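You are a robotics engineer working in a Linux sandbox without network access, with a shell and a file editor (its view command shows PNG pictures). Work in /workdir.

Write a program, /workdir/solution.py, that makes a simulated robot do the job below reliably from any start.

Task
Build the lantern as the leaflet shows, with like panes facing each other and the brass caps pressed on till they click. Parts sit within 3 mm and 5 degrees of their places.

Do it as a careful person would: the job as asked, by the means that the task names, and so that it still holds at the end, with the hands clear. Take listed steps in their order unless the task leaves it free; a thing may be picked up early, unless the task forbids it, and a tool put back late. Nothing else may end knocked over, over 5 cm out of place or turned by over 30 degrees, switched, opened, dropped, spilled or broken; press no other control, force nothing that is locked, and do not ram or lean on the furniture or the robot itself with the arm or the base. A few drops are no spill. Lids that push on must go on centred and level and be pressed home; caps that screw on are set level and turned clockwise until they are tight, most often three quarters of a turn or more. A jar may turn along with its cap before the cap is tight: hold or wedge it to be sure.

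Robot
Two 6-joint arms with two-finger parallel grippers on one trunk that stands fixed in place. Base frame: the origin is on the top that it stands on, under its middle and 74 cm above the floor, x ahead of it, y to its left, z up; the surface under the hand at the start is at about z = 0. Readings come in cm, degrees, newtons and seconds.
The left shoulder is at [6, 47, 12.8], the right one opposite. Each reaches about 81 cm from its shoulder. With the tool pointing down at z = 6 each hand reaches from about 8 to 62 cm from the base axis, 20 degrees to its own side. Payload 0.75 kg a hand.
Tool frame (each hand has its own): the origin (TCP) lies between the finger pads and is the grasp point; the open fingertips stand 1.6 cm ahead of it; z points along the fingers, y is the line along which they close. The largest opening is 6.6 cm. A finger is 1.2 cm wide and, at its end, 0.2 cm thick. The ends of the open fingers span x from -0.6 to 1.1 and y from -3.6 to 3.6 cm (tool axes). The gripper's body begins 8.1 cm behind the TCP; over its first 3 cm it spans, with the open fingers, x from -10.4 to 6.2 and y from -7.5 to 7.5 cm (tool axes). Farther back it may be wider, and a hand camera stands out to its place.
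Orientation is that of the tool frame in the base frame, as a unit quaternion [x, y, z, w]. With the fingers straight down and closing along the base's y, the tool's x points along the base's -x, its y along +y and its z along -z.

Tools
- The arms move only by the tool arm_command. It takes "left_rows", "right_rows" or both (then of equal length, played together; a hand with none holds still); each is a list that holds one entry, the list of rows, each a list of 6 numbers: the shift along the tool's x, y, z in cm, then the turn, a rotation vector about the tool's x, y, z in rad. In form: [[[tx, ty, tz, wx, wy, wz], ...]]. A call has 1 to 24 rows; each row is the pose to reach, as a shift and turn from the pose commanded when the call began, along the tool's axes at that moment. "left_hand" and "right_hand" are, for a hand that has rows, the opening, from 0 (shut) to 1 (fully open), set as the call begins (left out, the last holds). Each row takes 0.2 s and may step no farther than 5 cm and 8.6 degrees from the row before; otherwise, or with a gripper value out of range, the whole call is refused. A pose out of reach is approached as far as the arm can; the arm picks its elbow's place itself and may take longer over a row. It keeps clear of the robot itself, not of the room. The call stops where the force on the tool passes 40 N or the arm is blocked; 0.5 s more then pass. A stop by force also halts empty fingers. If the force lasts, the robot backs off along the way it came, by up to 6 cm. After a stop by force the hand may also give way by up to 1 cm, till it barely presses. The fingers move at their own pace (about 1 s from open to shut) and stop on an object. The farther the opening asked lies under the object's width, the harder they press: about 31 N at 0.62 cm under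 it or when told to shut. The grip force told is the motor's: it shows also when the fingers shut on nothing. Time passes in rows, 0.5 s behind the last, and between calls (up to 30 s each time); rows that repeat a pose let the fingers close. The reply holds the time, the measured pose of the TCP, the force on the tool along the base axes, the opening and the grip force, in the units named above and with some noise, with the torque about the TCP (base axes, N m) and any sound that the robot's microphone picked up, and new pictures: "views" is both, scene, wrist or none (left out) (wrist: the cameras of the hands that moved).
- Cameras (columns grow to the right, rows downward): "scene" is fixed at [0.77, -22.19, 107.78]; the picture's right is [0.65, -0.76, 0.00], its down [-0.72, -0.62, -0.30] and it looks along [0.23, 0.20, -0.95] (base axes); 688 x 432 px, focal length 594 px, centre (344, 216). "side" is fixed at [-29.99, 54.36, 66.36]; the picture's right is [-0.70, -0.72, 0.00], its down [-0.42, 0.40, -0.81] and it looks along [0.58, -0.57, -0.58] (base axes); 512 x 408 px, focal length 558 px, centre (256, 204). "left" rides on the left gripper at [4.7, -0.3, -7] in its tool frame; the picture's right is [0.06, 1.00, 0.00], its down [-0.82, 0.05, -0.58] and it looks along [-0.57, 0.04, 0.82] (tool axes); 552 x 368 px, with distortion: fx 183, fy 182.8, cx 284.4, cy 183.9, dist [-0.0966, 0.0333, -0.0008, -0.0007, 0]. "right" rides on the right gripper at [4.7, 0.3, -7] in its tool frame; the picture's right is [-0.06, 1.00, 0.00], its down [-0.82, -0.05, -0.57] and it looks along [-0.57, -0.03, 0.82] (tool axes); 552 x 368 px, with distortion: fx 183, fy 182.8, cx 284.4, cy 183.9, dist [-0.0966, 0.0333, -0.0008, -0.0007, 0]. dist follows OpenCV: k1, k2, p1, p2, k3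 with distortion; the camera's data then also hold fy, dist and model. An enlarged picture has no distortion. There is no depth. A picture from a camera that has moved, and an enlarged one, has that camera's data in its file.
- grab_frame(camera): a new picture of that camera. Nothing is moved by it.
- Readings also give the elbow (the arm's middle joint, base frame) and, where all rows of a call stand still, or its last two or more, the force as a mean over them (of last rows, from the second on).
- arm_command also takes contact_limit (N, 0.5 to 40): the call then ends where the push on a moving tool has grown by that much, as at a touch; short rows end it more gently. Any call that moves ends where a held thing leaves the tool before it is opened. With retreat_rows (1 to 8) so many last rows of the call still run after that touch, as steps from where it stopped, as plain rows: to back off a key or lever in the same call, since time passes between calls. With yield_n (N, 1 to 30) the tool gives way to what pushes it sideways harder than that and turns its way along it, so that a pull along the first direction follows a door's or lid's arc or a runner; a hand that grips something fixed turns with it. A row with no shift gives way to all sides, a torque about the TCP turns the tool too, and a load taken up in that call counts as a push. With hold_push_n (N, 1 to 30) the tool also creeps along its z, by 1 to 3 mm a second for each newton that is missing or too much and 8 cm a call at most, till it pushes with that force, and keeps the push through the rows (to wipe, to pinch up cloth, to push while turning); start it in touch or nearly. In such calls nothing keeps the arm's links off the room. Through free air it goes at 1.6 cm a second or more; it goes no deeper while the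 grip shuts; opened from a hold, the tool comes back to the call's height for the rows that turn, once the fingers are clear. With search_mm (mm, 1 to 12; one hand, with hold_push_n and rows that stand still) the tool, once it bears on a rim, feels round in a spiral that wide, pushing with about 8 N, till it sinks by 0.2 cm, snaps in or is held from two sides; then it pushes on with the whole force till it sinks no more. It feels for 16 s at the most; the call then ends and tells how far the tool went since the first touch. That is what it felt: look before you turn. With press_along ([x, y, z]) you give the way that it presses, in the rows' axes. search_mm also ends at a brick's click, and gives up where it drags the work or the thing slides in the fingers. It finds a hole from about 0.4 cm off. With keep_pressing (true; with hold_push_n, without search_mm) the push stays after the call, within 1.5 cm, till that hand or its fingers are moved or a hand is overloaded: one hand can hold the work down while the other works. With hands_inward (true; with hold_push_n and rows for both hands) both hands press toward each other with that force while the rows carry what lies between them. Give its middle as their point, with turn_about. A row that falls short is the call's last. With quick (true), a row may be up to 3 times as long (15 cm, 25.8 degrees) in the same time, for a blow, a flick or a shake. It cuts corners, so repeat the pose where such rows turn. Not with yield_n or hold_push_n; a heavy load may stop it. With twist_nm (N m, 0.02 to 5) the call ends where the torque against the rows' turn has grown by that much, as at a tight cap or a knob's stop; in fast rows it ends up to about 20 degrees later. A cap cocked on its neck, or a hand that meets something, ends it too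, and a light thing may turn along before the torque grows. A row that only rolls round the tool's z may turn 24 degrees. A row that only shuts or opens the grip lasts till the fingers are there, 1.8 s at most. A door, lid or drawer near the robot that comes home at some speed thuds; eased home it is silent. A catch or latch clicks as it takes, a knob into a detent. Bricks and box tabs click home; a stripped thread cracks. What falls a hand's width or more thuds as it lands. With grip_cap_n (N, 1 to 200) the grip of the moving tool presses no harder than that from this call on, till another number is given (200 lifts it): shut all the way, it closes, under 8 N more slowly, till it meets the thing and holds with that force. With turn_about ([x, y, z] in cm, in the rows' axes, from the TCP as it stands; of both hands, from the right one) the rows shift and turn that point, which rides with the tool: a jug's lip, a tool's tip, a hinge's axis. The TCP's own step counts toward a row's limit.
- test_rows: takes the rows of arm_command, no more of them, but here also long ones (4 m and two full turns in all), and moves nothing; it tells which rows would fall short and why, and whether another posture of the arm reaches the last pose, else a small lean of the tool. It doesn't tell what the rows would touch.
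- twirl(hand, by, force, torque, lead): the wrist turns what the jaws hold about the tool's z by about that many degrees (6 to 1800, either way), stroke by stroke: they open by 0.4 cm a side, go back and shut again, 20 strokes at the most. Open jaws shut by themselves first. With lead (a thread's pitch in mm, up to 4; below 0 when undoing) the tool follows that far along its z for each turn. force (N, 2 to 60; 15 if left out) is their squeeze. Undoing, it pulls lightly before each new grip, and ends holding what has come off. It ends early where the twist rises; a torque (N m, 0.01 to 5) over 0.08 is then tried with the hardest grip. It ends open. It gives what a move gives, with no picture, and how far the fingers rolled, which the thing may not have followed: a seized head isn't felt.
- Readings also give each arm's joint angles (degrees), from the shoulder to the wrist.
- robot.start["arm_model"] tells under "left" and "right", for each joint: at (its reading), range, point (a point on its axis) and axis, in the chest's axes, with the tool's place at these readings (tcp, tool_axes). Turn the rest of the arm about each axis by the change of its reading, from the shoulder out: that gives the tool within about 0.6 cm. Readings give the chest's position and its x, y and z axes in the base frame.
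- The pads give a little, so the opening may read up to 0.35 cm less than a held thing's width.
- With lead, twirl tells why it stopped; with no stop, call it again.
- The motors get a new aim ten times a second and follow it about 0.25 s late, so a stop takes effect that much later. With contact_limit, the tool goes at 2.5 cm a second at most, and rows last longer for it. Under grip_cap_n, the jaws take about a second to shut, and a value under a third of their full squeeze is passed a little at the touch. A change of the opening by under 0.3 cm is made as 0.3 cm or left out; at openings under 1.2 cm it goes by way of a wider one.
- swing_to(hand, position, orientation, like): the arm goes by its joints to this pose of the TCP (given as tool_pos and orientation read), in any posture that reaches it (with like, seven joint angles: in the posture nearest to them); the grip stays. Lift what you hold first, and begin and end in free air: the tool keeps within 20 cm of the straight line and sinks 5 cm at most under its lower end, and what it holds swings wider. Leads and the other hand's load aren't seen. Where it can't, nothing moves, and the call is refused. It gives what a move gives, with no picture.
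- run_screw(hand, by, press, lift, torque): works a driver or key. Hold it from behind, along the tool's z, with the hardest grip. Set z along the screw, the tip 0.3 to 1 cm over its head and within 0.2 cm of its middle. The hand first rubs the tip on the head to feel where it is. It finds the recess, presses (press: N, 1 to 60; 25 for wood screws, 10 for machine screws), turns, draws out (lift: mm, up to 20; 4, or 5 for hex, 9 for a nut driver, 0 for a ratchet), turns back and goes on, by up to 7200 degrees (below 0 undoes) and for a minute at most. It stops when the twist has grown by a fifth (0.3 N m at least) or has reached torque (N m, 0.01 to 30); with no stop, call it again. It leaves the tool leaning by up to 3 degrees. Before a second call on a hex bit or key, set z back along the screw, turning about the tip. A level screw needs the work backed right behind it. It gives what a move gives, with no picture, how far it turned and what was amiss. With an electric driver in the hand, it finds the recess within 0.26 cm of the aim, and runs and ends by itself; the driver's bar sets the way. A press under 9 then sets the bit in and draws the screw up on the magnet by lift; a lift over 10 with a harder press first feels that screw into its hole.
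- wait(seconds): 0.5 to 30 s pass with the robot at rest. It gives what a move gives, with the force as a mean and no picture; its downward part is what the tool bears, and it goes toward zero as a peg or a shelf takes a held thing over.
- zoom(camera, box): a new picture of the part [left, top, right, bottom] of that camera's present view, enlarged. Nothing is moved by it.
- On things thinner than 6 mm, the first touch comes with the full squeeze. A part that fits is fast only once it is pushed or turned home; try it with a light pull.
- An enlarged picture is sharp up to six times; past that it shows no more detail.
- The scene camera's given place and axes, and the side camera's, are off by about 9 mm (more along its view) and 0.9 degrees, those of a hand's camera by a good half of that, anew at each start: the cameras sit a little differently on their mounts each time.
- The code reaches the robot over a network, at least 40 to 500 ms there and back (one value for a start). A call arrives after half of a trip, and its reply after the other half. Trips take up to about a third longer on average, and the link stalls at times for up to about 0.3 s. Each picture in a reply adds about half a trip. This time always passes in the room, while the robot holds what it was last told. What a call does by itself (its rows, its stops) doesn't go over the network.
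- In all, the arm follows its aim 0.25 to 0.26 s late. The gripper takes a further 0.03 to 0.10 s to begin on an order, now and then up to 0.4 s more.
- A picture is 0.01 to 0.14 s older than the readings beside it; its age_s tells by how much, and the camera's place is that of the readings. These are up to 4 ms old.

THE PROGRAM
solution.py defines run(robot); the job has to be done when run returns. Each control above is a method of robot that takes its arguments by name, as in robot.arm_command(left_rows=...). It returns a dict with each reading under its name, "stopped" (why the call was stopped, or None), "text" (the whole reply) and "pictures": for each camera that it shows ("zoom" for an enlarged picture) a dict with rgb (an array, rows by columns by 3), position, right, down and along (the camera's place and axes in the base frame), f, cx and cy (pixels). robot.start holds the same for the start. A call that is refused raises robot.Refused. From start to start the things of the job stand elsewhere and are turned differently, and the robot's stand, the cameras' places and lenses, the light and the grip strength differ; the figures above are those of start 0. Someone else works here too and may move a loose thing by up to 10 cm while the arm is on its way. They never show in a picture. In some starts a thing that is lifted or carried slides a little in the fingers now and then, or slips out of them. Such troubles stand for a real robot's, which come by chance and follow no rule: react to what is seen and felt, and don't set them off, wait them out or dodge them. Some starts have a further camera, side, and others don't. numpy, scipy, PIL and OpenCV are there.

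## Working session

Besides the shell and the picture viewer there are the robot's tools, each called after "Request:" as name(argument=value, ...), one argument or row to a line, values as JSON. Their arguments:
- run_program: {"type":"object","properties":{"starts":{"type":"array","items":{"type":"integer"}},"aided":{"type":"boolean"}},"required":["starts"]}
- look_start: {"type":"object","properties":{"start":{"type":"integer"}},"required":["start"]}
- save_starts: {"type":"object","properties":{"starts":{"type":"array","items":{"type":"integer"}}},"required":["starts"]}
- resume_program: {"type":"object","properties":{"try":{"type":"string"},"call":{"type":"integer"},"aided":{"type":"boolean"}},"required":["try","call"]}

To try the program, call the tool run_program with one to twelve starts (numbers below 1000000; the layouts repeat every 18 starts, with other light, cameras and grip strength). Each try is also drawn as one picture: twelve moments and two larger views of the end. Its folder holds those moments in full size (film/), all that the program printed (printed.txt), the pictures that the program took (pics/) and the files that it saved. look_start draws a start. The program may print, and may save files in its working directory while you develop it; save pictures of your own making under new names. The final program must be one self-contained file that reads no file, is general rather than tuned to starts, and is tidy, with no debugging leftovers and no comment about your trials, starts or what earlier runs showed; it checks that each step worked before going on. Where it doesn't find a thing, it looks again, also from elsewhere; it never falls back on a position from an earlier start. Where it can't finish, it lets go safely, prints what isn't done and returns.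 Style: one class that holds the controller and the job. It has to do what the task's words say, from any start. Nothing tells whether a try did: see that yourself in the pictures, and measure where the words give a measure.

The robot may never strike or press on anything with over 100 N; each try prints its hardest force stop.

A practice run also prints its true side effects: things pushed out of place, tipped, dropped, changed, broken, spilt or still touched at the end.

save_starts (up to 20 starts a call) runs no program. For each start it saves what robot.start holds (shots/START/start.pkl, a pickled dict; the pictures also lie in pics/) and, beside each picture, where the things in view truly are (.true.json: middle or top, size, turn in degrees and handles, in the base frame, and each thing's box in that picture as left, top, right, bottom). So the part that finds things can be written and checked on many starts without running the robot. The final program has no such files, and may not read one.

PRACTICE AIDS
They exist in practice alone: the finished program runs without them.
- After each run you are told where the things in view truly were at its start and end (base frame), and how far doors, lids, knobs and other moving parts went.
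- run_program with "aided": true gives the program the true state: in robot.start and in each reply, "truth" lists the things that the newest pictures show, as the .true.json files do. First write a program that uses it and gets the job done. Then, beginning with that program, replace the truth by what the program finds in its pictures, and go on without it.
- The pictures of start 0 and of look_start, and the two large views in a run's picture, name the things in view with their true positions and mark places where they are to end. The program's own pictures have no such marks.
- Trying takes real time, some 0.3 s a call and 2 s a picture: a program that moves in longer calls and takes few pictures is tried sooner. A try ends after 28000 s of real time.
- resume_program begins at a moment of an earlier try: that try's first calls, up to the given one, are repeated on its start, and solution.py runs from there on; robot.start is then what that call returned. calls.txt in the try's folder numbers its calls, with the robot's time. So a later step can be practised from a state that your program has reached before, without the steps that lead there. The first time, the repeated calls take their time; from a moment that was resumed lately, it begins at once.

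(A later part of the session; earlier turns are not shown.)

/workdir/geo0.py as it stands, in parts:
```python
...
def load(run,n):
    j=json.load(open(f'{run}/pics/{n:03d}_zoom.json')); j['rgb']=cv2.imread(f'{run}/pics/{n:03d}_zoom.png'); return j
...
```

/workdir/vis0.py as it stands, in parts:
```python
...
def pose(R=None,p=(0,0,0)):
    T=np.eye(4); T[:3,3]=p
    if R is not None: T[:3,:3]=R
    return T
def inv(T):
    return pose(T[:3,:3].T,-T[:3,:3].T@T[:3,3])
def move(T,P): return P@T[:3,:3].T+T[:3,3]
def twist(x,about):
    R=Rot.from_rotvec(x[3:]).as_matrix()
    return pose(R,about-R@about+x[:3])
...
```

View /workdir/v/a.png

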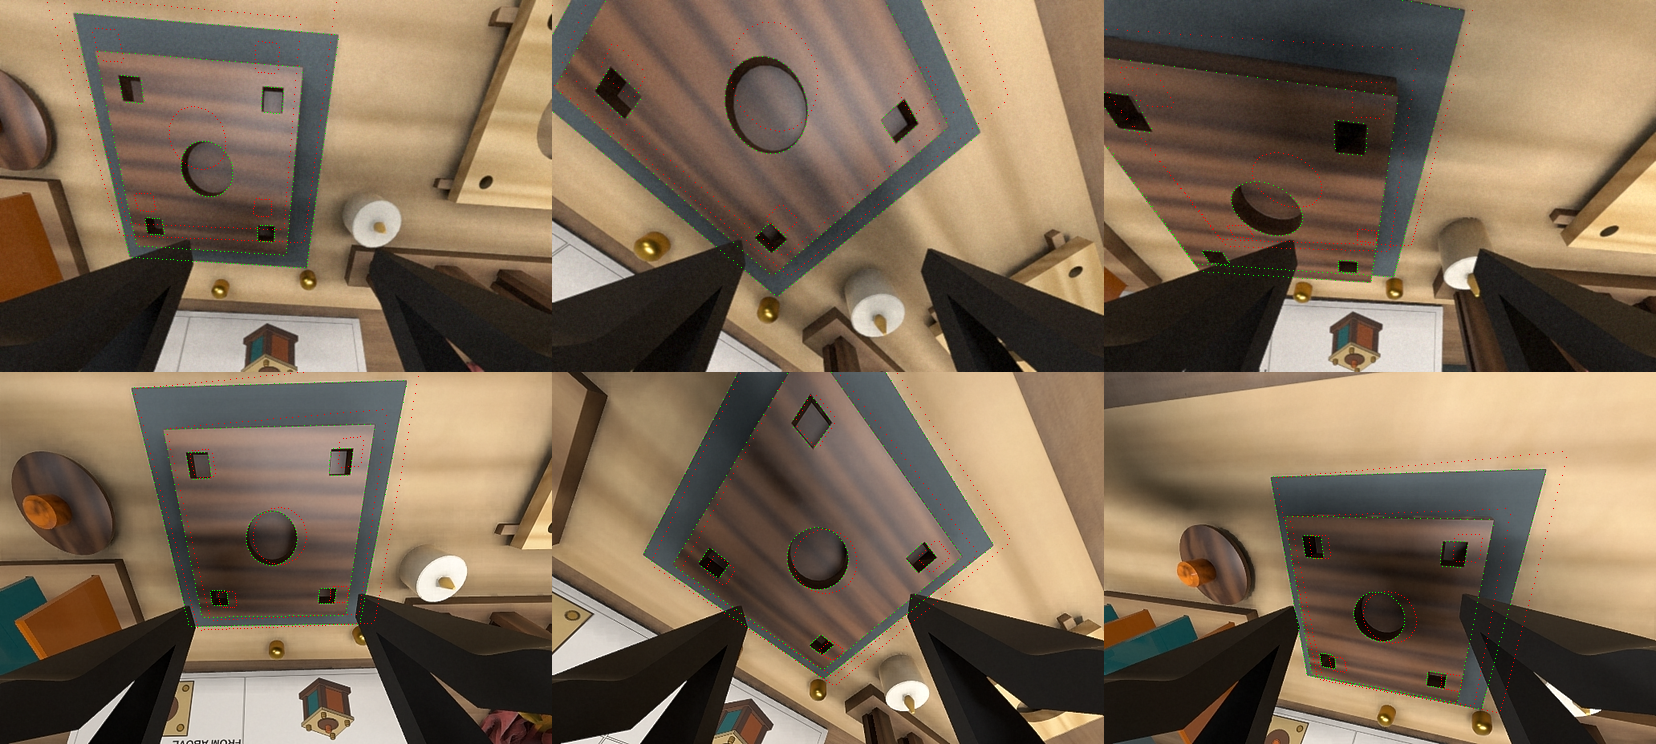

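```bash
cd /workdir; cat > kin0.py <<'E'
from vis0 import *
class Kin:
    def __init__(s,m,chest):
        k=[0,1,3,4,5,6]
        s.at=np.radians(np.array(m['at'])[k]); s.pt=np.array(m['point'])[k]+chest; s.ax=np.array(m['axis'])[k]
        s.ax/=np.linalg.norm(s.ax,axis=1,keepdims=True)
        s.lim=np.radians(np.array(m['range'])[k])
        u,_,vt=np.linalg.svd(np.array(m['tool_axes']).T)
        s.T0=pose(u@vt,np.array(m['tcp'])+chest)
    def fk(s,q,full=False):
        T=np.eye(4); A=[];P=[]
        for i in range(6):
            A.append(T[:3,:3]@s.ax[i]); P.append(move(T,s.pt[i]))
            T=T@twist(np.r_[0,0,0,s.ax[i]*(q[i]-s.at[i])],s.pt[i])
        return (T@s.T0,np.array(A),np.array(P)) if full else T@s.T0
    def jac(s,q):
        T,A,P=s.fk(q,True)
        return T,np.vstack([np.cross(A,T[:3,3]-P).T,A.T])
    def ik(s,T,q):
        q=q.copy()
        for _ in range(20):
            F,J=s.jac(q); q+=np.linalg.solve(J.T@J+1e-6*np.eye(6),J.T@diff(T,F))
        return q
def diff(A,B): return np.r_[A[:3,3]-B[:3,3],Rot.from_matrix(A[:3,:3]@B[:3,:3].T).as_rotvec()]
E
cat > fitk.py <<'E'
from kin0 import *
import pickle
from scipy.optimize import least_squares
np.set_printoptions(precision=2,suppress=True,linewidth=200)
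L=pickle.load(open('runs/003_start0/log.pkl','rb')); st=L[0]
C=pickle.load(open('v/cal1.pkl','rb'))
for h in('left','right'):
    K=Kin(st['arm_model'][h],np.array([0,0,12.8]))
    # zero pose geometry
    T,A,P=K.fk(np.zeros(6),True); print(h,'zero\n',A,'\n',P,'\n',T)
    D=[c for c in C if c[0]==h]
    qs=[np.radians(np.array(c[1][h+'_joint angles'])[[0,1,3,4,5,6]]) for c in D]
    tools=[pose(Rot.from_quat(c[1][h+'_orientation']).as_matrix(),c[1][h+'_tool_pos']) for c in D]
    print('fk err',np.abs([diff(K.fk(q),t)*[1,1,1,57,57,57] for q,t in zip(qs,tools)]).max(0))
    M=[inv(t)@c[2] for t,c in zip(tools,D)]
    print('mount',np.round(np.mean(M,0),4).tolist(),np.std(M,0).max())
    M=M[0]
    for mode in (0,1,2):
      def f(x):
        r=[]
        for q,c in zip(qs,D):
            F=K.fk(q)
            dq=x[:6].copy()
            G=K.fk(q+dq)
            Tm=G@inv(F)@c[2]@twist(x[6:12],np.zeros(3))
            if mode>=1: Tm[:3,3]+=x[12:15]
            if mode>=2: Tm=twist(np.r_[0,0,0,x[15:18]],Tm[:3,3])@Tm
            r.append(diff(Tm,c[3])*[1,1,1,20,20,20]/0.03)
        return np.r_[np.concatenate(r),x[:6]/0.05,x[6:9]/0.5,x[9:12]/0.01,x[12:15]/1,x[15:]/0.05]
      s=least_squares(f,np.zeros(18)); x=s.x
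      print(mode,'dq',np.degrees(x[:6]),'mount',x[6:9],np.degrees(x[9:12]),'shift',x[12:15],np.degrees(x[15:]))
      r=s.fun[:6*len(D)].reshape(-1,6)*0.03*[1,1,1,57/20,57/20,57/20]
      print(r.std(0))
      if mode==1: print(r)
E
python3 fitk.py
```

```text
left zero
 [[ 0.  0. -1.]
 [ 0.  1.  0.]
 [ 0.  1.  0.]
 [ 0.  0. -1.]
 [ 0.  1.  0.]
 [ 0.  0. -1.]] 
 [[ 6.   47.    8.  ]
 [ 6.   47.   12.8 ]
 [11.95 47.   42.81]
 [11.96 47.   62.81]
 [11.95 47.   72.8 ]
 [11.95 47.   83.29]] 
 [[ 1.    0.   -0.   11.94]
 [-0.    1.   -0.   46.99]
 [ 0.    0.    1.   92.79]
 [ 0.    0.    0.    1.  ]]
fk err [0.06 0.03 0.04 0.13 0.14 0.11]
mount [[0.0588, -0.8166, -0.5742, 4.6695], [0.9983, 0.0482, 0.0337, -0.2815], [0.0001, -0.5752, 0.818, -7.0861], [0.0, 0.0, 0.0, 1.0]] 0.03495732945850056
0 dq [-2.52 -1.2   1.25  6.48  0.32 -0.86] mount [-0.28 -0.78  0.36] [-0.16  0.21  0.36] shift [0. 0. 0.] [0. 0. 0.]
[0.07 0.05 0.06 0.1  0.09 0.11]
1 dq [-2.27 -0.83  0.43  6.5   0.66 -0.68] mount [-0.33 -0.61  0.14] [-0.16  0.32  0.3 ] shift [ 0.06  0.3  -0.38] [0. 0. 0.]
[0.03 0.05 0.04 0.11 0.09 0.07]
[[ 0.03  0.01 -0.05 -0.02 -0.03  0.01]
 [ 0.03 -0.08  0.03  0.13  0.09 -0.  ]
 [ 0.03 -0.04  0.08  0.11  0.24 -0.  ]
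 [ 0.04 -0.05  0.04 -0.06 -0.    0.03]
 [-0.04  0.01 -0.02 -0.01 -0.1   0.01]
 [ 0.03 -0.    0.    0.04  0.02  0.02]
 [-0.05  0.   -0.01 -0.07 -0.1  -0.04]
 [-0.01 -0.02  0.03  0.1  -0.03 -0.01]
 [-0.02  0.03  0.    0.01 -0.02 -0.01]
 [ 0.03 -0.02  0.01  0.01  0.05  0.01]
 [-0.04  0.03  0.01 -0.32  0.03 -0.04]
 [ 0.   -0.03 -0.01  0.03 -0.11  0.03]
 [-0.07  0.03 -0.07  0.16  0.05  0.07]
 [ 0.04  0.13  0.02 -0.03  0.02 -0.25]
 [-0.01  0.01 -0.07 -0.02 -0.07  0.03]]
2 dq [-1.97 -0.82  0.42  6.38  0.81 -0.96] mount [-0.39 -0.6   0.13] [-0.15  0.32  0.32] shift [ 0.28  0.39 -0.39] [-0.16  0.05  0.62]
[0.03 0.05 0.04 0.09 0.09 0.05]
right zero
 [[ 0.  0.  1.]
 [ 0.  1.  0.]
 [ 0.  1. -0.]
 [-0. -0.  1.]
 [ 0.  1. -0.]
 [-0. -0.  1.]] 
 [[  6.   -47.     8.  ]
 [  6.   -47.    12.8 ]
 [ 11.96 -47.    42.8 ]
 [ 11.96 -47.    62.8 ]
 [ 11.96 -47.    72.8 ]
 [ 11.95 -47.    83.27]] 
 [[  1.    -0.    -0.    11.95]
 [  0.     1.     0.   -47.01]
 [  0.    -0.     1.    92.77]
 [  0.     0.     0.     1.  ]]
fk err [0.07 0.07 0.07 0.1  0.12 0.14]
mount [[-0.0598, -0.8167, -0.5739, 4.7485], [0.9982, -0.0489, -0.0344, 0.2614], [0.0001, -0.5749, 0.8182, -7.0177], [0.0, 0.0, 0.0, 1.0]] 0.028265351397235145
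0 dq [ 0.14 -0.29  0.25  0.26 -0.82 -2.1 ] mount [-0.06  0.05 -0.69] [-0.33  0.65  0.23] shift [0. 0. 0.] [0. 0. 0.]
[0.04 0.03 0.02 0.05 0.07 0.03]
1 dq [-0.09 -0.24  0.2   0.24 -0.82 -2.37] mount [-0.06  0.06 -0.69] [-0.32  0.63  0.28] shift [-0.19  0.07  0.01] [0. 0. 0.]
[0.03 0.03 0.02 0.05 0.07 0.03]
[[ 0.03  0.01 -0.03  0.02  0.05 -0.01]
 [-0.06 -0.01 -0.03  0.   -0.1   0.02]
 [-0.05 -0.05  0.04  0.08 -0.1   0.03]
 [ 0.05  0.06  0.01 -0.13  0.13 -0.01]
 [-0.   -0.    0.   -0.03  0.02 -0.03]
 [-0.01  0.01 -0.01 -0.03 -0.05 -0.01]
 [ 0.02  0.01 -0.02 -0.02  0.02 -0.01]
 [ 0.02 -0.01  0.01  0.04  0.01 -0.  ]
 [-0.    0.   -0.   -0.   -0.03 -0.03]
 [ 0.05 -0.01  0.01  0.02  0.08  0.01]
 [-0.04 -0.03 -0.03 -0.02 -0.1  -0.02]
 [-0.02  0.02  0.02 -0.   -0.06  0.  ]
 [ 0.01 -0.04  0.04  0.04  0.06  0.07]
 [-0.04 -0.   -0.01  0.05 -0.09 -0.06]
 [ 0.04  0.04 -0.03 -0.04  0.05 -0.01]]
2 dq [-0.2  -0.21  0.18  0.17 -0.87 -2.29] mount [-0.08  0.06 -0.69] [-0.34  0.62  0.28] shift [-0.3   0.1   0.03] [0.   0.11 0.2 ]
[0.03 0.03 0.02 0.05 0.07 0.03]
```

```bash
cd /workdir; cat > exlib.py <<'E'
import numpy as np, cv2, pickle, os, time
from scipy.spatial.transform import Rotation as Rot
np.set_printoptions(precision=2,suppress=True,linewidth=200)
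DOWN=np.array([[-1.,0,0],[0,1,0],[0,0,-1]])
def Rz(d): return Rot.from_euler('z',d,degrees=True).as_matrix()
def Ry(d): return Rot.from_euler('y',d,degrees=True).as_matrix()
def Rx(d): return Rot.from_euler('x',d,degrees=True).as_matrix()
def pose(R=None,p=(0,0,0)):
    T=np.eye(4); T[:3,3]=p
    if R is not None: T[:3,:3]=R
    return T
def inv(T): return pose(T[:3,:3].T,-T[:3,:3].T@T[:3,3])
def diff(A,B): return np.r_[A[:3,3]-B[:3,3],Rot.from_matrix(A[:3,:3]@B[:3,:3].T).as_rotvec(degrees=True)]
class Kin:
    def __init__(s,h):
        s.s=-1 if h=='left' else 1
        s.sh=np.array([6,-47*s.s,12.8]); s.o=5.955; s.a=30.; s.b=30.; s.c=19.98
        s.lim=np.array([[-175,175],[-104,70],[2,178],[-175,175],[-105,126],[-175,175.]])
    def fk(s,q):
        A=Rz(s.s*q[0])@Ry(q[1]); B=A@Ry(q[2]); R=B@Rz(s.s*q[3])@Ry(q[4])@Rz(s.s*q[5])
        return pose(R,s.sh+A@[s.o,0,s.a]+B[:,2]*s.b+R[:,2]*s.c)
    def jac(s,q):
        T=s.fk(q); return np.array([diff(s.fk(q+1e-3*e),T)*1e3 for e in np.eye(6)]).T
    def ik(s,T,near=None):
        w=T[:3,3]-T[:3,2]*s.c-s.sh
        q1=np.degrees(np.arctan2(w[1],w[0])); r=np.hypot(w[0],w[1]); d=np.linalg.norm(w)
        L=np.hypot(s.o,s.a); al=np.arctan2(s.o,s.a)
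        c=(d*d-L*L-s.b**2)/(2*L*s.b)
        if abs(c)>1: return None
        e=np.arccos(c)
        q2=np.degrees(np.arctan2(r,w[2])-np.arctan2(s.b*np.sin(e),L+s.b*np.cos(e))-al); q3=np.degrees(e+al)
        M=(Rz(q1)@Ry(q2+q3)).T@T[:3,:3]
        a,b,c=Rot.from_matrix(M).as_euler('ZYZ',degrees=True)
        sols=[np.array([s.s*q1,q2,q3,s.s*a,b,s.s*c]),np.array([s.s*q1,q2,q3,(s.s*a+360)%360-180,-b,(s.s*c+360)%360-180])]
        if near is None: return min(sols,key=lambda q:abs(q[3]))
        return min(sols,key=lambda q:abs(q-near).sum())
def tool(az,tilt,roll=0):
    "tool leaning towards azimuth az by tilt; roll 0: camera on the low side"
    return Rz(az)@Ry(-tilt)@DOWN@Rz(roll)
class Ex:
    def __init__(s,robot):
        s.r=robot; s.last=robot.start; s.log=[]; s.K={h:Kin(h) for h in('left','right')}
        s.cmd={h:s.q(h) for h in s.K}
        s.rec('start',robot.start)
    def pose(s,h): return pose(Rot.from_quat(s.last[h+'_orientation']).as_matrix(),s.last[h+'_tool_pos'])
    def q(s,h):
        q=np.array(s.last[h+'_joint angles'])[[0,1,3,4,5,6]]
        W=1/np.array([.012,.012,.012,.05,.05,.05])
        J=s.K[h].jac(q)*W[:,None]; r=diff(s.pose(h),s.K[h].fk(q))*W
        return q+np.linalg.solve(J.T@J+np.eye(6)/.035**2,J.T@r)
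    def rec(s,tag,r):
        if 'left_tool_pos' in r: s.last=r
        e={k:v for k,v in r.items() if k!='pictures'}
        e['tag']=tag; e['cmd']=dict(s.cmd); e['q']={h:s.q(h) for h in s.K}; e['pictures']=r.get('pictures',{})
        e['read']={k:v for k,v in s.last.items() if k not in('pictures',)}
        s.log.append(e)
    def save(s): pickle.dump(s.log,open('log.pkl','wb'))
    def show(s,h,tag,r):
        extra=[l for l in r['text'].split('\n') if not(l.startswith(('left_','right_','chest','clock')) or 'joints allow' in l)]
        print(tag,h,'t=%.1f'%r['clock'],s.pose(h)[:3,3],'q',s.q(h),'lag',s.cmd[h]-s.q(h),'F',r[h+'_wrist_force'],'w',r[h+'_width'],r['stopped'] or '',extra or '')
    def swing(s,h,p,R,tag='swing'):
        q=s.K[h].ik(pose(R,p))
        r=s.r.swing_to(hand=h,position=[float(x) for x in p],orientation=Rot.from_matrix(R).as_quat().tolist(),like=np.insert(q,2,0).tolist())
        s.cmd[h]=q; s.rec(tag,r); s.show(h,tag,r)
    def qs(s,h,Q,tag='q',**kw):
        T0=inv(s.K[h].fk(s.cmd[h])); rows=[]
        for q in Q:
            D=T0@s.K[h].fk(q); rows.append(D[:3,3].tolist()+Rot.from_matrix(D[:3,:3]).as_rotvec().tolist())
        if 'hand' in kw: kw[h+'_hand']=kw.pop('hand')
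        r=s.r.arm_command(**{h+'_rows':[rows]},**kw)
        s.cmd[h]=np.array(Q[-1]); s.rec(tag,r); s.show(h,tag,r)
        return r
    def go(s,h,p,R,step=3.5,hold=0,tag='go',**kw):
        T0=s.K[h].fk(s.cmd[h]); d=diff(pose(R,p),T0)
        n=int(max(1,np.ceil(np.linalg.norm(d[:3])/step),np.ceil(np.linalg.norm(d[3:])/8)))
        Q=[]; q=s.cmd[h]
        for k in range(1,n+1):
            q=s.K[h].ik(pose(Rot.from_rotvec(d[3:]*k/n,degrees=True).as_matrix()@T0[:3,:3],T0[:3,3]+d[:3]*k/n),q); Q.append(q)
        Q+=[q]*hold
        for i in range(0,len(Q),24): r=s.qs(h,Q[i:i+24],tag,**kw)
        return r
    def zoom(s,cam,box,tag='zoom'):
        r=s.r.zoom(camera=cam,box=box); s.rec(tag,r); s.log[-1]['cam']=cam; s.log[-1]['box']=box
        return r['pictures']['zoom']
    def grab(s,cam,tag='grab'):
        r=s.r.grab_frame(camera=cam); s.rec(tag,r); s.log[-1]['cam']=cam
        return r['pictures'][cam]
E
cat > ex2.py <<'E'
def run(robot):
    e=Ex(robot)
    rng=np.random.default_rng(0)
    try:
        e.swing('right',[24,-38,26],DOWN)
        h='left'
        for p,R in (([28,2,21],tool(-90,40)),([24,28,22],DOWN)):
            e.swing(h,p,R)
            q0=e.cmd[h].copy()
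            off=0
            for d in [2,-4,4]+[-.25]*12+[.25]*12+[-2]+[-.1]*8+[2]+[.1]*8:
                off+=d
                n=4 if abs(d)>1 else 1
                e.qs(h,[q0+(off-d+d*k/n)*np.array([1,1,-1,1,1,1]) for k in range(1,n+1)],tag='fr')
            for k in range(3):
                r=robot.wait(seconds=3); e.rec('wait',r); e.show(h,'wait',r)
            for amp in (2,1.4):
              for rep in range(2):
                e.qs(h,[q0+amp*(1-k/22)*np.array([1,1,-1,1,1,1])*(1 if (k//2+rep)%2 else -1)*0.7 for k in range(22)]+[q0]*2,tag='dither')
    finally: e.save()
E
cat exlib.py ex2.py > solution.py
```

```text
(no output)
```

Request:
run_program(
  starts=[0],
)

```text
start 0: the program ran to its end; ended at 175 s after 107 calls; force stops 0; side effects: none; picture: runs/004_start0/film.png
truly, at the start (base frame, cm): battery candle middle [31.7, 11.2, 4.4], turned 170.0 degrees; grooved post middle [37.0, 33.0, 8.8], turned -90.0 degrees; grooved post middle [37.0, 26.5, 8.8], turned -90.0 degrees; grooved post middle [37.0, 20.0, 8.8], turned -90.0 degrees; grooved post middle [37.0, 13.5, 8.8], turned -90.0 degrees; orange resin pane middle [36.0, -19.5, 6.6], turned 0.0 degrees; teal resin pane middle [36.0, -25.7, 6.6], turned 0.0 degrees; orange resin pane middle [36.0, -31.9, 6.6], turned 0.0 degrees; teal resin pane middle [36.0, -38.1, 6.6], turned 0.0 degrees; lantern top frame middle [23.0, 25.0, 3.0], turned -90.0 degrees; lantern lid middle [26.1, -19.9, 3.5], turned -175.0 degrees; brass cap middle [22.2, -40.4, 2.4], turned -150.0 degrees; brass cap middle [41.3, -44.7, 1.0], turned 62.0 degrees; brass cap middle [39.1, 6.7, 2.4], turned 16.0 degrees; brass cap middle [40.9, -2.8, 2.4], turned 50.0 degrees; lantern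 base middle [28.5, -3.0, 2.9], turned -90.0 degrees
truly, at the end (base frame, cm): battery candle middle [31.7, 11.2, 4.4], turned 170.0 degrees; grooved post middle [37.0, 33.0, 8.8], turned -90.0 degrees; grooved post middle [37.0, 26.5, 8.8], turned -90.0 degrees; grooved post middle [37.0, 20.0, 8.8], turned -90.0 degrees; grooved post middle [37.0, 13.5, 8.8], turned -90.0 degrees; orange resin pane middle [36.0, -19.5, 6.6], turned 0.0 degrees; teal resin pane middle [36.0, -25.7, 6.6], turned 0.0 degrees; orange resin pane middle [36.0, -31.9, 6.6], turned 0.0 degrees; teal resin pane middle [36.0, -38.1, 6.6], turned 0.0 degrees; lantern top frame middle [23.0, 25.0, 3.0], turned -90.0 degrees; lantern lid middle [26.1, -19.9, 3.5], turned -175.0 degrees; brass cap middle [22.2, -40.4, 2.4], turned -150.0 degrees; brass cap middle [41.3, -44.7, 1.0], turned 62.0 degrees; brass cap middle [39.1, 6.7, 2.4], turned 16.0 degrees; brass cap middle [40.9, -2.8, 2.4], turned 50.0 degrees; lantern base middle [28.5, -3.0, 2.9], turned -90.0 degrees
 F [5.7, -7.5, 5.2] w 6.59  
fr left t=132.4 [23.38 27.48 21.54] q [ 47.7  -17.21 110.49   0.81  88.52  47.8 ] lag [ 0.04  0.04 -1.09  0.39  0.45 -0.05] F [-5.2, 6.0, -6.4] w 6.59  
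fr left t=133.4 [23.3  27.37 21.64] q [ 47.79 -17.13 110.22   1.07  88.73  47.93] lag [ 0.06  0.06 -0.92  0.23  0.34 -0.08] F [-5.6, 6.1, -6.5] w 6.59  
fr left t=134.4 [23.29 27.3  21.62] q [ 47.9  -17.07 110.18   1.08  88.74  48.03] lag [ 0.05  0.09 -0.98  0.32  0.43 -0.08] F [-4.4, 6.0, -5.3] w 6.59  
fr left t=135.4 [23.19 27.15 21.6 ] q [ 48.   -16.89 110.09   1.44  88.77  48.12] lag [ 0.05  0.02 -0.98  0.06  0.49 -0.08] F [-5.1, 7.0, -6.9] w 6.59  
fr left t=136.5 [23.2  27.13 21.62] q [ 48.01 -16.88 110.02   1.42  88.77  48.13] lag [ 0.13  0.11 -1.02  0.18  0.59  0.02] F [-4.6, 6.5, -6.4] w 6.59  
fr left t=137.5 [23.15 27.11 21.67] q [ 48.09 -16.86 109.91   1.48  88.98  48.22] lag [ 0.15  0.18 -1.01  0.22  0.49  0.02] F [-4.7, 7.2, -6.9] w 6.59  
fr left t=138.6 [23.07 27.02 21.69] q [ 48.1  -16.49 109.57   1.8   89.46  48.23] lag [ 0.24 -0.08 -0.77 -0.    0.11  0.12] F [-6.4, 6.4, -7.3] w 6.59  
fr left t=139.6 [23.04 26.94 21.7 ] q [ 48.29 -16.41 109.48   1.79  89.47  48.42] lag [ 0.16 -0.06 -0.78  0.11  0.2   0.03] F [-4.7, 7.0, -6.3] w 6.59  
fr left t=140.7 [23.05 26.91 21.72] q [ 48.3  -16.38 109.41   1.8   89.48  48.42] lag [ 0.25  0.01 -0.8   0.2   0.29  0.12] F [-5.6, 6.1, -5.7] w 6.59  
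wait left t=144.5 [23.08 26.87 21.8 ] q [ 48.3  -16.32 109.2    1.8   89.56  48.43] lag [ 0.24 -0.05 -0.59  0.2   0.21  0.12] F [-2.9, 4.7, -3.8] w 6.59  
wait left t=148.4 [23.09 26.83 21.84] q [ 48.36 -16.3  109.1    1.79  89.58  48.45] lag [ 0.18 -0.07 -0.5   0.21  0.19  0.1 ] F [-2.5, 3.6, -2.8] w 6.59  
wait left t=152.2 [23.09 26.79 21.86] q [ 48.41 -16.29 109.07   1.8   89.57  48.42] lag [ 0.14 -0.08 -0.46  0.2   0.2   0.13] F [-2.2, 2.7, -1.0] w 6.59  
dither left t=157.8 [23.98 28.02 21.55] q [ 46.62 -17.82 110.98  -0.1   87.69  46.5 ] lag [-0.07 -0.55 -0.38  0.1   0.08  0.05] F [-0.1, -0.6, -2.1] w 6.59  
dither left t=163.4 [23.99 28.11 21.58] q [ 46.49 -17.9  111.    -0.13  87.8   46.33] lag [ 0.06 -0.47 -0.4   0.13 -0.03  0.22] F [-0.1, -1.1, 0.8] w 6.59  
dither left t=169.1 [23.96 28.04 21.53] q [ 46.5  -17.69 110.91   0.07  87.91  46.29] lag [ 0.05 -0.68 -0.31 -0.07 -0.14  0.26] F [1.2, -0.1, -0.8] w 6.59  
dither left t=174.7 [23.93 28.07 21.49] q [ 46.61 -17.91 111.17  -0.08  87.67  46.5 ] lag [-0.06 -0.47 -0.57  0.08  0.1   0.05] F [-1.0, 0.6, -1.8] w 6.59
```

```bash
cd /workdir; cat runs/004*/printed.txt | sed -e 's/ left t=/ /; s/\[[^]]*\] q/q/' | cut -c1-150 | head -70
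```

```text
swing right t=1.6 q [ 26.86 -28.26 111.3   -0.03  97.66  26.92] lag [-0.3  -1.23  0.27  0.03  0.27 -0.36] F [6.3, 4.8, 4.0] w 6.59  
swing 4.0 q [ 55.57   9.03  93.6   28.41  48.79 -47.47] lag [ 0.05 -2.19  0.26  0.61 -0.36 -0.4 ] F [8.5, -11.8, 2.4] w 6.59  
fr 5.6 q [ 57.38   8.92  93.04  30.95  50.02 -46.37] lag [ 0.24 -0.08 -1.17  0.08  0.41  0.5 ] F [-5.8, 8.9, -4.0] w 6.59  
fr 7.2 q [ 53.84   6.68  96.41  27.13  46.33 -49.99] lag [-0.22 -1.84 -0.55 -0.11  0.1   0.12] F [7.6, -11.1, 2.5] w 6.59  
fr 8.9 q [ 57.51   9.16  92.68  30.54  50.31 -45.99] lag [ 0.12 -0.32 -0.81  0.48  0.12  0.12] F [-5.8, 10.5, -3.7] w 6.59  
fr 9.9 q [ 57.47   9.2   92.62  30.62  50.4  -46.18] lag [-0.1  -0.61 -0.5   0.15 -0.23  0.06] F [-3.9, 5.4, -1.1] w 6.59  
fr 10.9 q [ 57.37   9.21  92.61  30.29  50.29 -46.2 ] lag [-0.24 -0.87 -0.24  0.23 -0.36 -0.17] F [-1.5, 1.4, -0.4] w 6.59  
fr 12.0 q [ 57.14   9.19  92.66  30.26  49.74 -46.47] lag [-0.27 -1.1  -0.04  0.02 -0.06 -0.15] F [4.6, -7.0, 3.5] w 6.59  
fr 13.0 q [ 56.68   9.17  92.77  30.14  49.68 -46.85] lag [-0.06 -1.33  0.09 -0.12 -0.25 -0.02] F [5.0, -8.1, 3.5] w 6.59  
fr 14.2 q [ 56.49   9.19  93.17  29.81  49.18 -47.1 ] lag [-0.12 -1.6  -0.05 -0.04 -0.01 -0.02] F [3.2, -5.3, -0.1] w 6.59  
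fr 15.3 q [ 56.16   9.11  93.21  29.61  49.29 -47.46] lag [-0.04 -1.77  0.15 -0.09 -0.37  0.09] F [0.4, -1.8, -2.7] w 6.59  
fr 16.4 q [ 56.13   9.11  93.17  29.13  49.3  -47.28] lag [-0.25 -2.02  0.45  0.14 -0.62 -0.34] F [4.7, -7.9, 0.9] w 6.59  
fr 17.4 q [ 55.76   9.1   93.22  28.94  49.   -47.47] lag [-0.14 -2.26  0.65  0.08 -0.58 -0.4 ] F [6.3, -10.0, 1.5] w 6.59  
fr 18.4 q [ 55.4    8.81  93.87  28.8   48.58 -48.31] lag [-0.03 -2.22  0.25 -0.03 -0.41  0.19] F [8.2, -10.7, 1.8] w 6.59  
fr 19.4 q [ 55.31   8.41  94.46  28.52  48.08 -48.27] lag [-0.19 -2.07 -0.1   0.   -0.15 -0.1 ] F [8.0, -11.6, 2.4] w 6.59  
fr 20.5 q [ 54.87   8.32  94.54  28.51  47.99 -48.98] lag [ 0.   -2.23  0.08 -0.24 -0.31  0.36] F [7.3, -10.6, 0.8] w 6.59  
fr 21.5 q [ 54.71   7.84  94.98  28.11  47.62 -48.92] lag [-0.09 -2.   -0.12 -0.09 -0.2   0.05] F [7.5, -11.1, 2.2] w 6.59  
fr 22.6 q [ 54.68   7.8   95.    28.02  47.58 -48.87] lag [ 0.19 -1.71 -0.39  0.25  0.09  0.25] F [3.7, -4.2, -1.7] w 6.59  
fr 23.6 q [ 54.9    7.81  94.98  28.33  47.57 -48.49] lag [ 0.22 -1.47 -0.62  0.19  0.36  0.12] F [1.9, -3.6, -0.5] w 6.59  
fr 24.6 q [ 55.08   7.77  94.98  28.9   47.91 -48.54] lag [ 0.29 -1.19 -0.87 -0.13  0.26  0.42] F [-1.7, 0.7, -3.9] w 6.59  
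fr 25.7 q [ 55.62   7.78  94.88  28.73  48.02 -47.79] lag [-0.   -0.94 -1.01  0.29  0.41 -0.08] F [-3.6, 6.7, -5.0] w 6.59  
fr 26.9 q [ 55.79   7.79  94.4   29.12  48.79 -47.67] lag [ 0.08 -0.7  -0.78  0.16 -0.12  0.05] F [-2.2, 6.5, -2.3] w 6.59  
fr 27.9 q [ 56.18   7.78  94.28  29.02  48.8  -47.08] lag [-0.06 -0.44 -0.91  0.5   0.13 -0.29] F [-6.0, 9.8, -4.6] w 6.59  
fr 29.0 q [ 56.45   7.79  94.16  29.24  48.88 -46.97] lag [-0.08 -0.2  -1.04  0.53  0.3  -0.15] F [-5.2, 7.8, -3.5] w 6.59  
fr 30.2 q [ 56.5    8.27  93.52  29.7   49.51 -47.  ] lag [ 0.12 -0.43 -0.65  0.32 -0.08  0.13] F [-1.9, 5.2, -0.2] w 6.59  
fr 31.2 q [ 56.69   8.46  93.39  30.04  49.58 -46.76] lag [ 0.18 -0.38 -0.78  0.23  0.1   0.14] F [-6.8, 10.7, -3.8] w 6.59  
fr 32.3 q [ 57.18   8.5   93.39  30.02  49.58 -46.27] lag [-0.06 -0.17 -1.02  0.51  0.35 -0.1 ] F [-5.0, 10.4, -4.2] w 6.59  
fr 33.4 q [ 57.25   9.08  92.72  30.62  50.19 -46.26] lag [ 0.12 -0.49 -0.6   0.15 -0.01  0.14] F [-7.7, 10.4, -3.9] w 6.59  
fr 34.4 q [ 57.45   9.2   92.52  30.74  50.51 -45.87] lag [ 0.18 -0.36 -0.65  0.29 -0.08 -0.  ] F [-7.2, 10.7, -4.7] w 6.59  
fr 36.0 q [ 55.87   8.97  93.88  28.99  48.58 -47.81] lag [-0.25 -2.13 -0.01  0.03 -0.15 -0.06] F [8.5, -12.4, 2.2] w 6.59  
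fr 37.0 q [ 55.65   8.9   93.9   28.98  48.59 -47.99] lag [-0.13 -2.16  0.07 -0.06 -0.26  0.02] F [6.5, -11.8, 0.9] w 6.59  
fr 38.1 q [ 55.61   8.7   94.08  28.64  48.39 -47.98] lag [-0.19 -2.06 -0.02  0.18 -0.16 -0.09] F [8.6, -11.7, 2.0] w 6.59  
fr 39.1 q [ 55.48   8.49  94.26  28.6   48.37 -48.  ] lag [-0.16 -1.96 -0.1   0.12 -0.24 -0.17] F [7.8, -11.7, 2.5] w 6.59  
fr 40.1 q [ 55.47   8.45  94.37  28.53  48.17 -48.27] lag [-0.24 -2.01 -0.11  0.1  -0.15  0.  ] F [7.4, -12.1, 1.7] w 6.59  
fr 41.2 q [ 55.23   8.43  94.42  28.55  48.19 -48.38] lag [-0.11 -2.09 -0.05 -0.03 -0.27  0.01] F [4.4, -6.1, -1.4] w 6.59  
fr 42.2 q [ 55.17   8.4   94.39  28.22  48.08 -48.38] lag [-0.15 -2.16  0.08  0.2  -0.25 -0.08] F [6.4, -9.7, 1.2] w 6.59  
fr 43.2 q [ 55.12   8.22  94.53  28.12  47.92 -48.27] lag [-0.2  -2.08  0.03  0.2  -0.2  -0.3 ] F [6.9, -12.4, 1.7] w 6.59  
fr 44.3 q [ 54.98   8.17  94.59  28.1   47.88 -48.61] lag [-0.16 -2.14  0.08  0.12 -0.25 -0.06] F [6.6, -10.6, 1.5] w 6.59  
fr 45.9 q [ 56.63   8.17  93.98  29.92  49.19 -46.97] lag [ 0.2  -0.13 -1.31  0.3   0.44  0.3 ] F [-6.5, 9.9, -4.3] w 6.59  
fr 47.0 q [ 56.82   8.21  93.9   29.94  49.2  -46.86] lag [ 0.1  -0.07 -1.33  0.38  0.53  0.29] F [-4.4, 6.9, -1.6] w 6.59  
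fr 48.0 q [ 57.03   8.32  93.52  29.84  49.61 -46.16] lag [-0.01 -0.08 -1.06  0.58  0.21 -0.31] F [-6.0, 10.2, -4.2] w 6.59  
fr 49.1 q [ 57.17   8.38  93.39  29.78  49.69 -46.02] lag [-0.05 -0.04 -1.02  0.74  0.24 -0.35] F [-5.3, 7.8, -2.9] w 6.59  
fr 50.2 q [ 57.42   8.5   93.38  29.85  49.62 -46.  ] lag [-0.19 -0.06 -1.12  0.77  0.41 -0.27] F [-5.3, 8.7, -2.4] w 6.59  
fr 51.5 q [ 57.43   8.7   93.29  30.43  49.89 -45.98] lag [-0.1  -0.16 -1.13  0.3   0.24 -0.19] F [-6.3, 9.1, -2.4] w 6.59  
fr 52.5 q [ 57.43   8.72  93.23  30.42  49.88 -45.98] lag [-0.01 -0.08 -1.16  0.41  0.35 -0.09] F [-4.5, 9.4, -2.6] w 6.59  
fr 53.5 q [ 57.49   8.81  93.18  30.43  49.99 -45.68] lag [ 0.03 -0.07 -1.21  0.5   0.34 -0.29] F [-6.6, 11.5, -4.1] w 6.59  
fr 54.5 q [ 57.61   9.02  92.98  30.63  50.06 -46.08] lag [ 0.01 -0.19 -1.11  0.39  0.36  0.21] F [-4.5, 7.3, -2.3] w 6.59  
wait 58.4 q [ 57.63   9.08  92.81  30.72  50.12 -46.1 ] lag [-0.   -0.25 -0.95  0.3   0.3   0.23] F [-4.3, 6.6, -0.9] w 6.59  
wait 62.2 q [ 57.67   9.12  92.73  30.7   50.12 -46.11] lag [-0.04 -0.28 -0.86  0.32  0.3   0.24] F [-2.5, 4.0, -0.2] w 6.59  
wait 66.0 q [ 57.71   9.19  92.68  30.72  50.1  -46.1 ] lag [-0.08 -0.35 -0.82  0.31  0.32  0.23] F [-2.1, 3.3, -0.6] w 6.59  
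dither 71.8 q [ 55.67   7.9   94.48  28.63  48.49 -47.88] lag [-0.05 -1.06 -0.62  0.39 -0.06  0.02] F [-3.3, 3.8, -5.1] w 6.59  
dither 77.4 q [ 55.7    7.99  94.5   28.91  48.22 -48.09] lag [-0.08 -1.16 -0.64  0.11  0.21  0.22] F [-3.0, 0.9, -2.7] w 6.59  
dither 83.1 q [ 55.79   7.97  94.49  28.92  48.38 -48.1 ] lag [-0.17 -1.13 -0.62  0.1   0.05  0.23] F [3.0, -5.1, 1.6] w 6.59  
dither 88.7 q [ 55.77   7.98  94.48  28.75  48.19 -47.97] lag [-0.15 -1.14 -0.62  0.27  0.24  0.1 ] F [-0.9, -1.2, -1.6] w 6.59  
swing 91.0 q [ 46.88 -16.9  110.41   0.01  87.49  46.62] lag [-0.33 -1.47  0.2  -0.01  0.28 -0.07] F [6.3, -7.0, 3.1] w 6.59  
fr 92.6 q [ 48.06 -16.43 109.52   1.97  89.61  47.93] lag [ 0.49  0.05 -0.92  0.03  0.16  0.61] F [-4.3, 7.5, -6.5] w 6.59  
fr 94.3 q [ 45.16 -19.14 112.49  -1.89  86.01  44.98] lag [-0.62 -1.24  0.12 -0.11 -0.24 -0.43] F [5.3, -9.1, 5.1] w 6.59  
fr 95.9 q [ 48.65 -16.65 109.77   1.88  89.3   48.63] lag [-0.1   0.28 -1.17  0.12  0.47 -0.09] F [-5.2, 6.9, -7.0] w 6.59  
fr 96.9 q [ 48.58 -16.63 109.69   1.88  89.39  48.51] lag [-0.28  0.01 -0.83 -0.13  0.13 -0.21] F [-4.8, 3.7, -5.2] w 6.59  
fr 98.0 q [ 48.41 -16.62 109.65   1.51  89.39  48.39] lag [-0.36 -0.25 -0.54 -0.01 -0.12 -0.34] F [-2.9, 0.9, -0.9] w 6.59  
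fr 99.0 q [ 47.98 -16.61 109.67   1.49  89.26  47.91] lag [-0.18 -0.51 -0.32 -0.24 -0.24 -0.11] F [0.4, -1.7, 2.9] w 6.59  
fr 100.0 q [ 47.89 -16.63 109.67   1.01  89.29  47.82] lag [-0.34 -0.74 -0.07 -0.01 -0.52 -0.27] F [-0.4, -0.9, 1.3] w 6.59  
fr 101.0 q [ 47.39 -16.64 109.69   0.97  88.9   47.32] lag [-0.09 -0.99  0.17 -0.22 -0.38 -0.02] F [4.4, -6.0, 4.9] w 6.59  
fr 102.1 q [ 47.32 -16.71 109.98   0.57  88.52  47.3 ] lag [-0.27 -1.17  0.12 -0.07 -0.25 -0.25] F [5.0, -7.0, 5.3] w 6.59  
fr 103.1 q [ 47.1  -16.69 110.02   0.2   88.39  47.03] lag [-0.3  -1.43  0.34  0.05 -0.37 -0.23] F [5.8, -7.0, 3.7] w 6.59  
fr 104.2 q [ 46.64 -16.79 110.18   0.18  88.39  46.61] lag [-0.09 -1.58  0.42 -0.18 -0.62 -0.06] F [6.9, -7.1, 5.9] w 6.59  
fr 105.2 q [ 46.61 -17.41 110.77  -0.13  87.76  46.6 ] lag [-0.31 -1.21  0.09 -0.12 -0.24 -0.31] F [5.9, -8.0, 5.7] w 6.59  
fr 106.2 q [ 46.37 -17.59 111.    -0.49  87.58  46.33] lag [-0.32 -1.29  0.1  -0.01 -0.31 -0.28] F [6.5, -7.7, 5.6] w 6.59  
fr 107.3 q [ 45.9  -17.74 111.06  -0.51  87.6   45.91] lag [-0.1  -1.38  0.29 -0.24 -0.58 -0.11] F [4.4, -7.0, 3.9] w 6.59  
fr 108.3 q [ 45.69 -18.   111.3   -0.9   87.36  45.71] lag [-0.14 -1.38  0.31 -0.1  -0.59 -0.16] F [5.8, -7.8, 5.6] w 6.59  
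```

```bash
cd /workdir; cat > ex2.py <<'E'
def run(robot):
    e=Ex(robot)
    try:
        e.swing('right',[24,-38,26],DOWN)
        h='left'
        e.swing(h,[28,10,21],Rz(30)@DOWN)
        q=e.cmd[h].copy()
        for k in range(6): e.qs(h,[q],tag='null')
        E=np.eye(6)
        for j,d,n in((0,1,1),(0,.05,20),(0,0,4),(5,2,1),(5,.1,12),(1,2,1),(1,.05,15),(4,2,1),(4,.1,12)):
            for k in range(n):
                q=q+E[j]*d
                e.qs(h,[q],tag='j%d'%j)
        for k in range(10):
            e.qs(h,[q+E[0]*.05*(i+1)/4 for i in range(4)]+[q+E[0]*.05]*4,tag='slow'); q=q+E[0]*.05
    finally: e.save()
E
cat exlib.py ex2.py > solution.py
```

```text
(no output)
```

Request:
run_program(
  starts=[0],
)

```text
start 0: the program ran to its end; ended at 103 s after 85 calls; force stops 0; side effects: none; picture: runs/005_start0/film.png
truly, at the start (base frame, cm): battery candle middle [31.7, 11.2, 4.4], turned 170.0 degrees; grooved post middle [37.0, 33.0, 8.8], turned -90.0 degrees; grooved post middle [37.0, 26.5, 8.8], turned -90.0 degrees; grooved post middle [37.0, 20.0, 8.8], turned -90.0 degrees; grooved post middle [37.0, 13.5, 8.8], turned -90.0 degrees; orange resin pane middle [36.0, -19.5, 6.6], turned 0.0 degrees; teal resin pane middle [36.0, -25.7, 6.6], turned 0.0 degrees; orange resin pane middle [36.0, -31.9, 6.6], turned 0.0 degrees; teal resin pane middle [36.0, -38.1, 6.6], turned 0.0 degrees; lantern top frame middle [23.0, 25.0, 3.0], turned -90.0 degrees; lantern lid middle [26.1, -19.9, 3.5], turned -175.0 degrees; brass cap middle [22.2, -40.4, 2.4], turned -150.0 degrees; brass cap middle [41.3, -44.7, 1.0], turned 62.0 degrees; brass cap middle [39.1, 6.7, 2.4], turned 16.0 degrees; brass cap middle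 [40.9, -2.8, 2.4], turned 50.0 degrees; lantern base middle [28.5, -3.0, 2.9], turned -90.0 degrees
truly, at the end (base frame, cm): battery candle middle [31.7, 11.2, 4.4], turned 170.0 degrees; grooved post middle [37.0, 33.0, 8.8], turned -90.0 degrees; grooved post middle [37.0, 26.5, 8.8], turned -90.0 degrees; grooved post middle [37.0, 20.0, 8.8], turned -90.0 degrees; grooved post middle [37.0, 13.5, 8.8], turned -90.0 degrees; orange resin pane middle [36.0, -19.5, 6.6], turned 0.0 degrees; teal resin pane middle [36.0, -25.7, 6.6], turned 0.0 degrees; orange resin pane middle [36.0, -31.9, 6.6], turned 0.0 degrees; teal resin pane middle [36.0, -38.1, 6.6], turned 0.0 degrees; lantern top frame middle [23.0, 25.0, 3.0], turned -90.0 degrees; lantern lid middle [26.1, -19.9, 3.5], turned -175.0 degrees; brass cap middle [22.2, -40.4, 2.4], turned -150.0 degrees; brass cap middle [41.3, -44.7, 1.0], turned 62.0 degrees; brass cap middle [39.1, 6.7, 2.4], turned 16.0 degrees; brass cap middle [40.9, -2.8, 2.4], turned 50.0 degrees; lantern base middle [28.5, -3.0, 2.9], turned -90.0 degrees
9  
j4 left t=72.5 [26.31  9.81 18.4 ] q [61.34 17.22 75.5   0.01 93.49 92.43] lag [-0.08 -0.44 -0.53 -0.01  0.1   0.04] F [-5.6, 9.8, -4.5] w 6.59  
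j4 left t=73.5 [26.32  9.8  18.41] q [61.34 17.22 75.49  0.01 93.49 92.42] lag [-0.07 -0.44 -0.51 -0.01  0.2   0.04] F [-5.1, 8.1, -4.9] w 6.59  
j4 left t=74.6 [26.33  9.8  18.41] q [61.33 17.23 75.48  0.   93.49 92.42] lag [-0.07 -0.44 -0.51 -0.    0.31  0.04] F [-2.4, 4.3, -0.9] w 6.59  
j4 left t=75.6 [26.33  9.79 18.41] q [61.34 17.28 75.41  0.   93.52 92.42] lag [-0.07 -0.5  -0.43 -0.    0.37  0.04] F [-2.5, 4.8, -0.6] w 6.59  
j4 left t=76.6 [26.33  9.8  18.41] q [61.33 17.28 75.41  0.   93.53 92.42] lag [-0.07 -0.5  -0.44 -0.    0.46  0.04] F [1.3, -1.1, 2.7] w 6.59  
j4 left t=77.6 [26.31  9.86 18.4 ] q [61.31 17.29 75.42  0.02 93.7  92.41] lag [-0.05 -0.51 -0.44 -0.02  0.39  0.05] F [-3.6, 5.3, -2.0] w 6.59  
j4 left t=78.7 [26.35  9.88 18.42] q [61.27 17.3  75.38 -0.   93.79 92.4 ] lag [-0.01 -0.52 -0.4   0.    0.4   0.06] F [-2.0, 3.1, -1.1] w 6.59  
slow left t=81.1 [26.34  9.88 18.43] q [61.28 17.29 75.38  0.   93.79 92.4 ] lag [ 0.03 -0.51 -0.4  -0.    0.4   0.06] F [-2.0, 5.1, -0.8] w 6.59  
slow left t=83.5 [26.33  9.87 18.4 ] q [61.29 17.32 75.39  0.01 93.78 92.41] lag [ 0.07 -0.53 -0.41 -0.01  0.41  0.06] F [0.1, -1.0, 2.8] w 6.59  
slow left t=86.0 [26.26  9.84 18.38] q [61.4  17.36 75.38  0.   93.81 92.51] lag [ 0.02 -0.58 -0.4  -0.    0.38 -0.05] F [-1.9, 3.6, -0.6] w 6.59  
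slow left t=88.4 [26.25  9.83 18.36] q [61.42 17.38 75.38 -0.02 93.8  92.52] lag [ 0.04 -0.6  -0.4   0.02  0.39 -0.06] F [-1.1, 3.8, -0.5] w 6.59  
slow left t=90.8 [26.21  9.82 18.38] q [61.49 17.42 75.28 -0.04 93.97 92.61] lag [ 0.02 -0.64 -0.3   0.04  0.22 -0.15] F [-5.7, 10.3, -4.3] w 6.59  
slow left t=93.3 [26.21  9.8  18.38] q [61.5  17.49 75.19 -0.04 94.   92.61] lag [ 0.06 -0.7  -0.22  0.04  0.19 -0.15] F [-1.4, 1.4, 0.2] w 6.59  
slow left t=95.7 [26.19  9.8  18.35] q [61.53 17.48 75.26 -0.04 93.97 92.59] lag [ 0.09 -0.7  -0.29  0.04  0.22 -0.12] F [0.8, 0.1, 0.9] w 6.59  
slow left t=98.2 [26.12  9.75 18.33] q [61.63 17.5  75.26 -0.02 93.95 92.72] lag [ 0.04 -0.72 -0.29  0.02  0.24 -0.26] F [0.8, 0.5, 1.6] w 6.59  
slow left t=100.6 [26.1   9.75 18.31] q [61.66 17.51 75.3  -0.01 93.93 92.73] lag [ 0.06 -0.73 -0.33  0.01  0.26 -0.27] F [0.8, 0.4, 1.8] w 6.59  
slow left t=103.1 [26.03  9.74 18.31] q [61.71 17.49 75.33  0.06 93.94 92.39] lag [ 0.05 -0.71 -0.35 -0.06  0.25  0.07] F [-2.3, 3.8, -1.3] w 6.59
```

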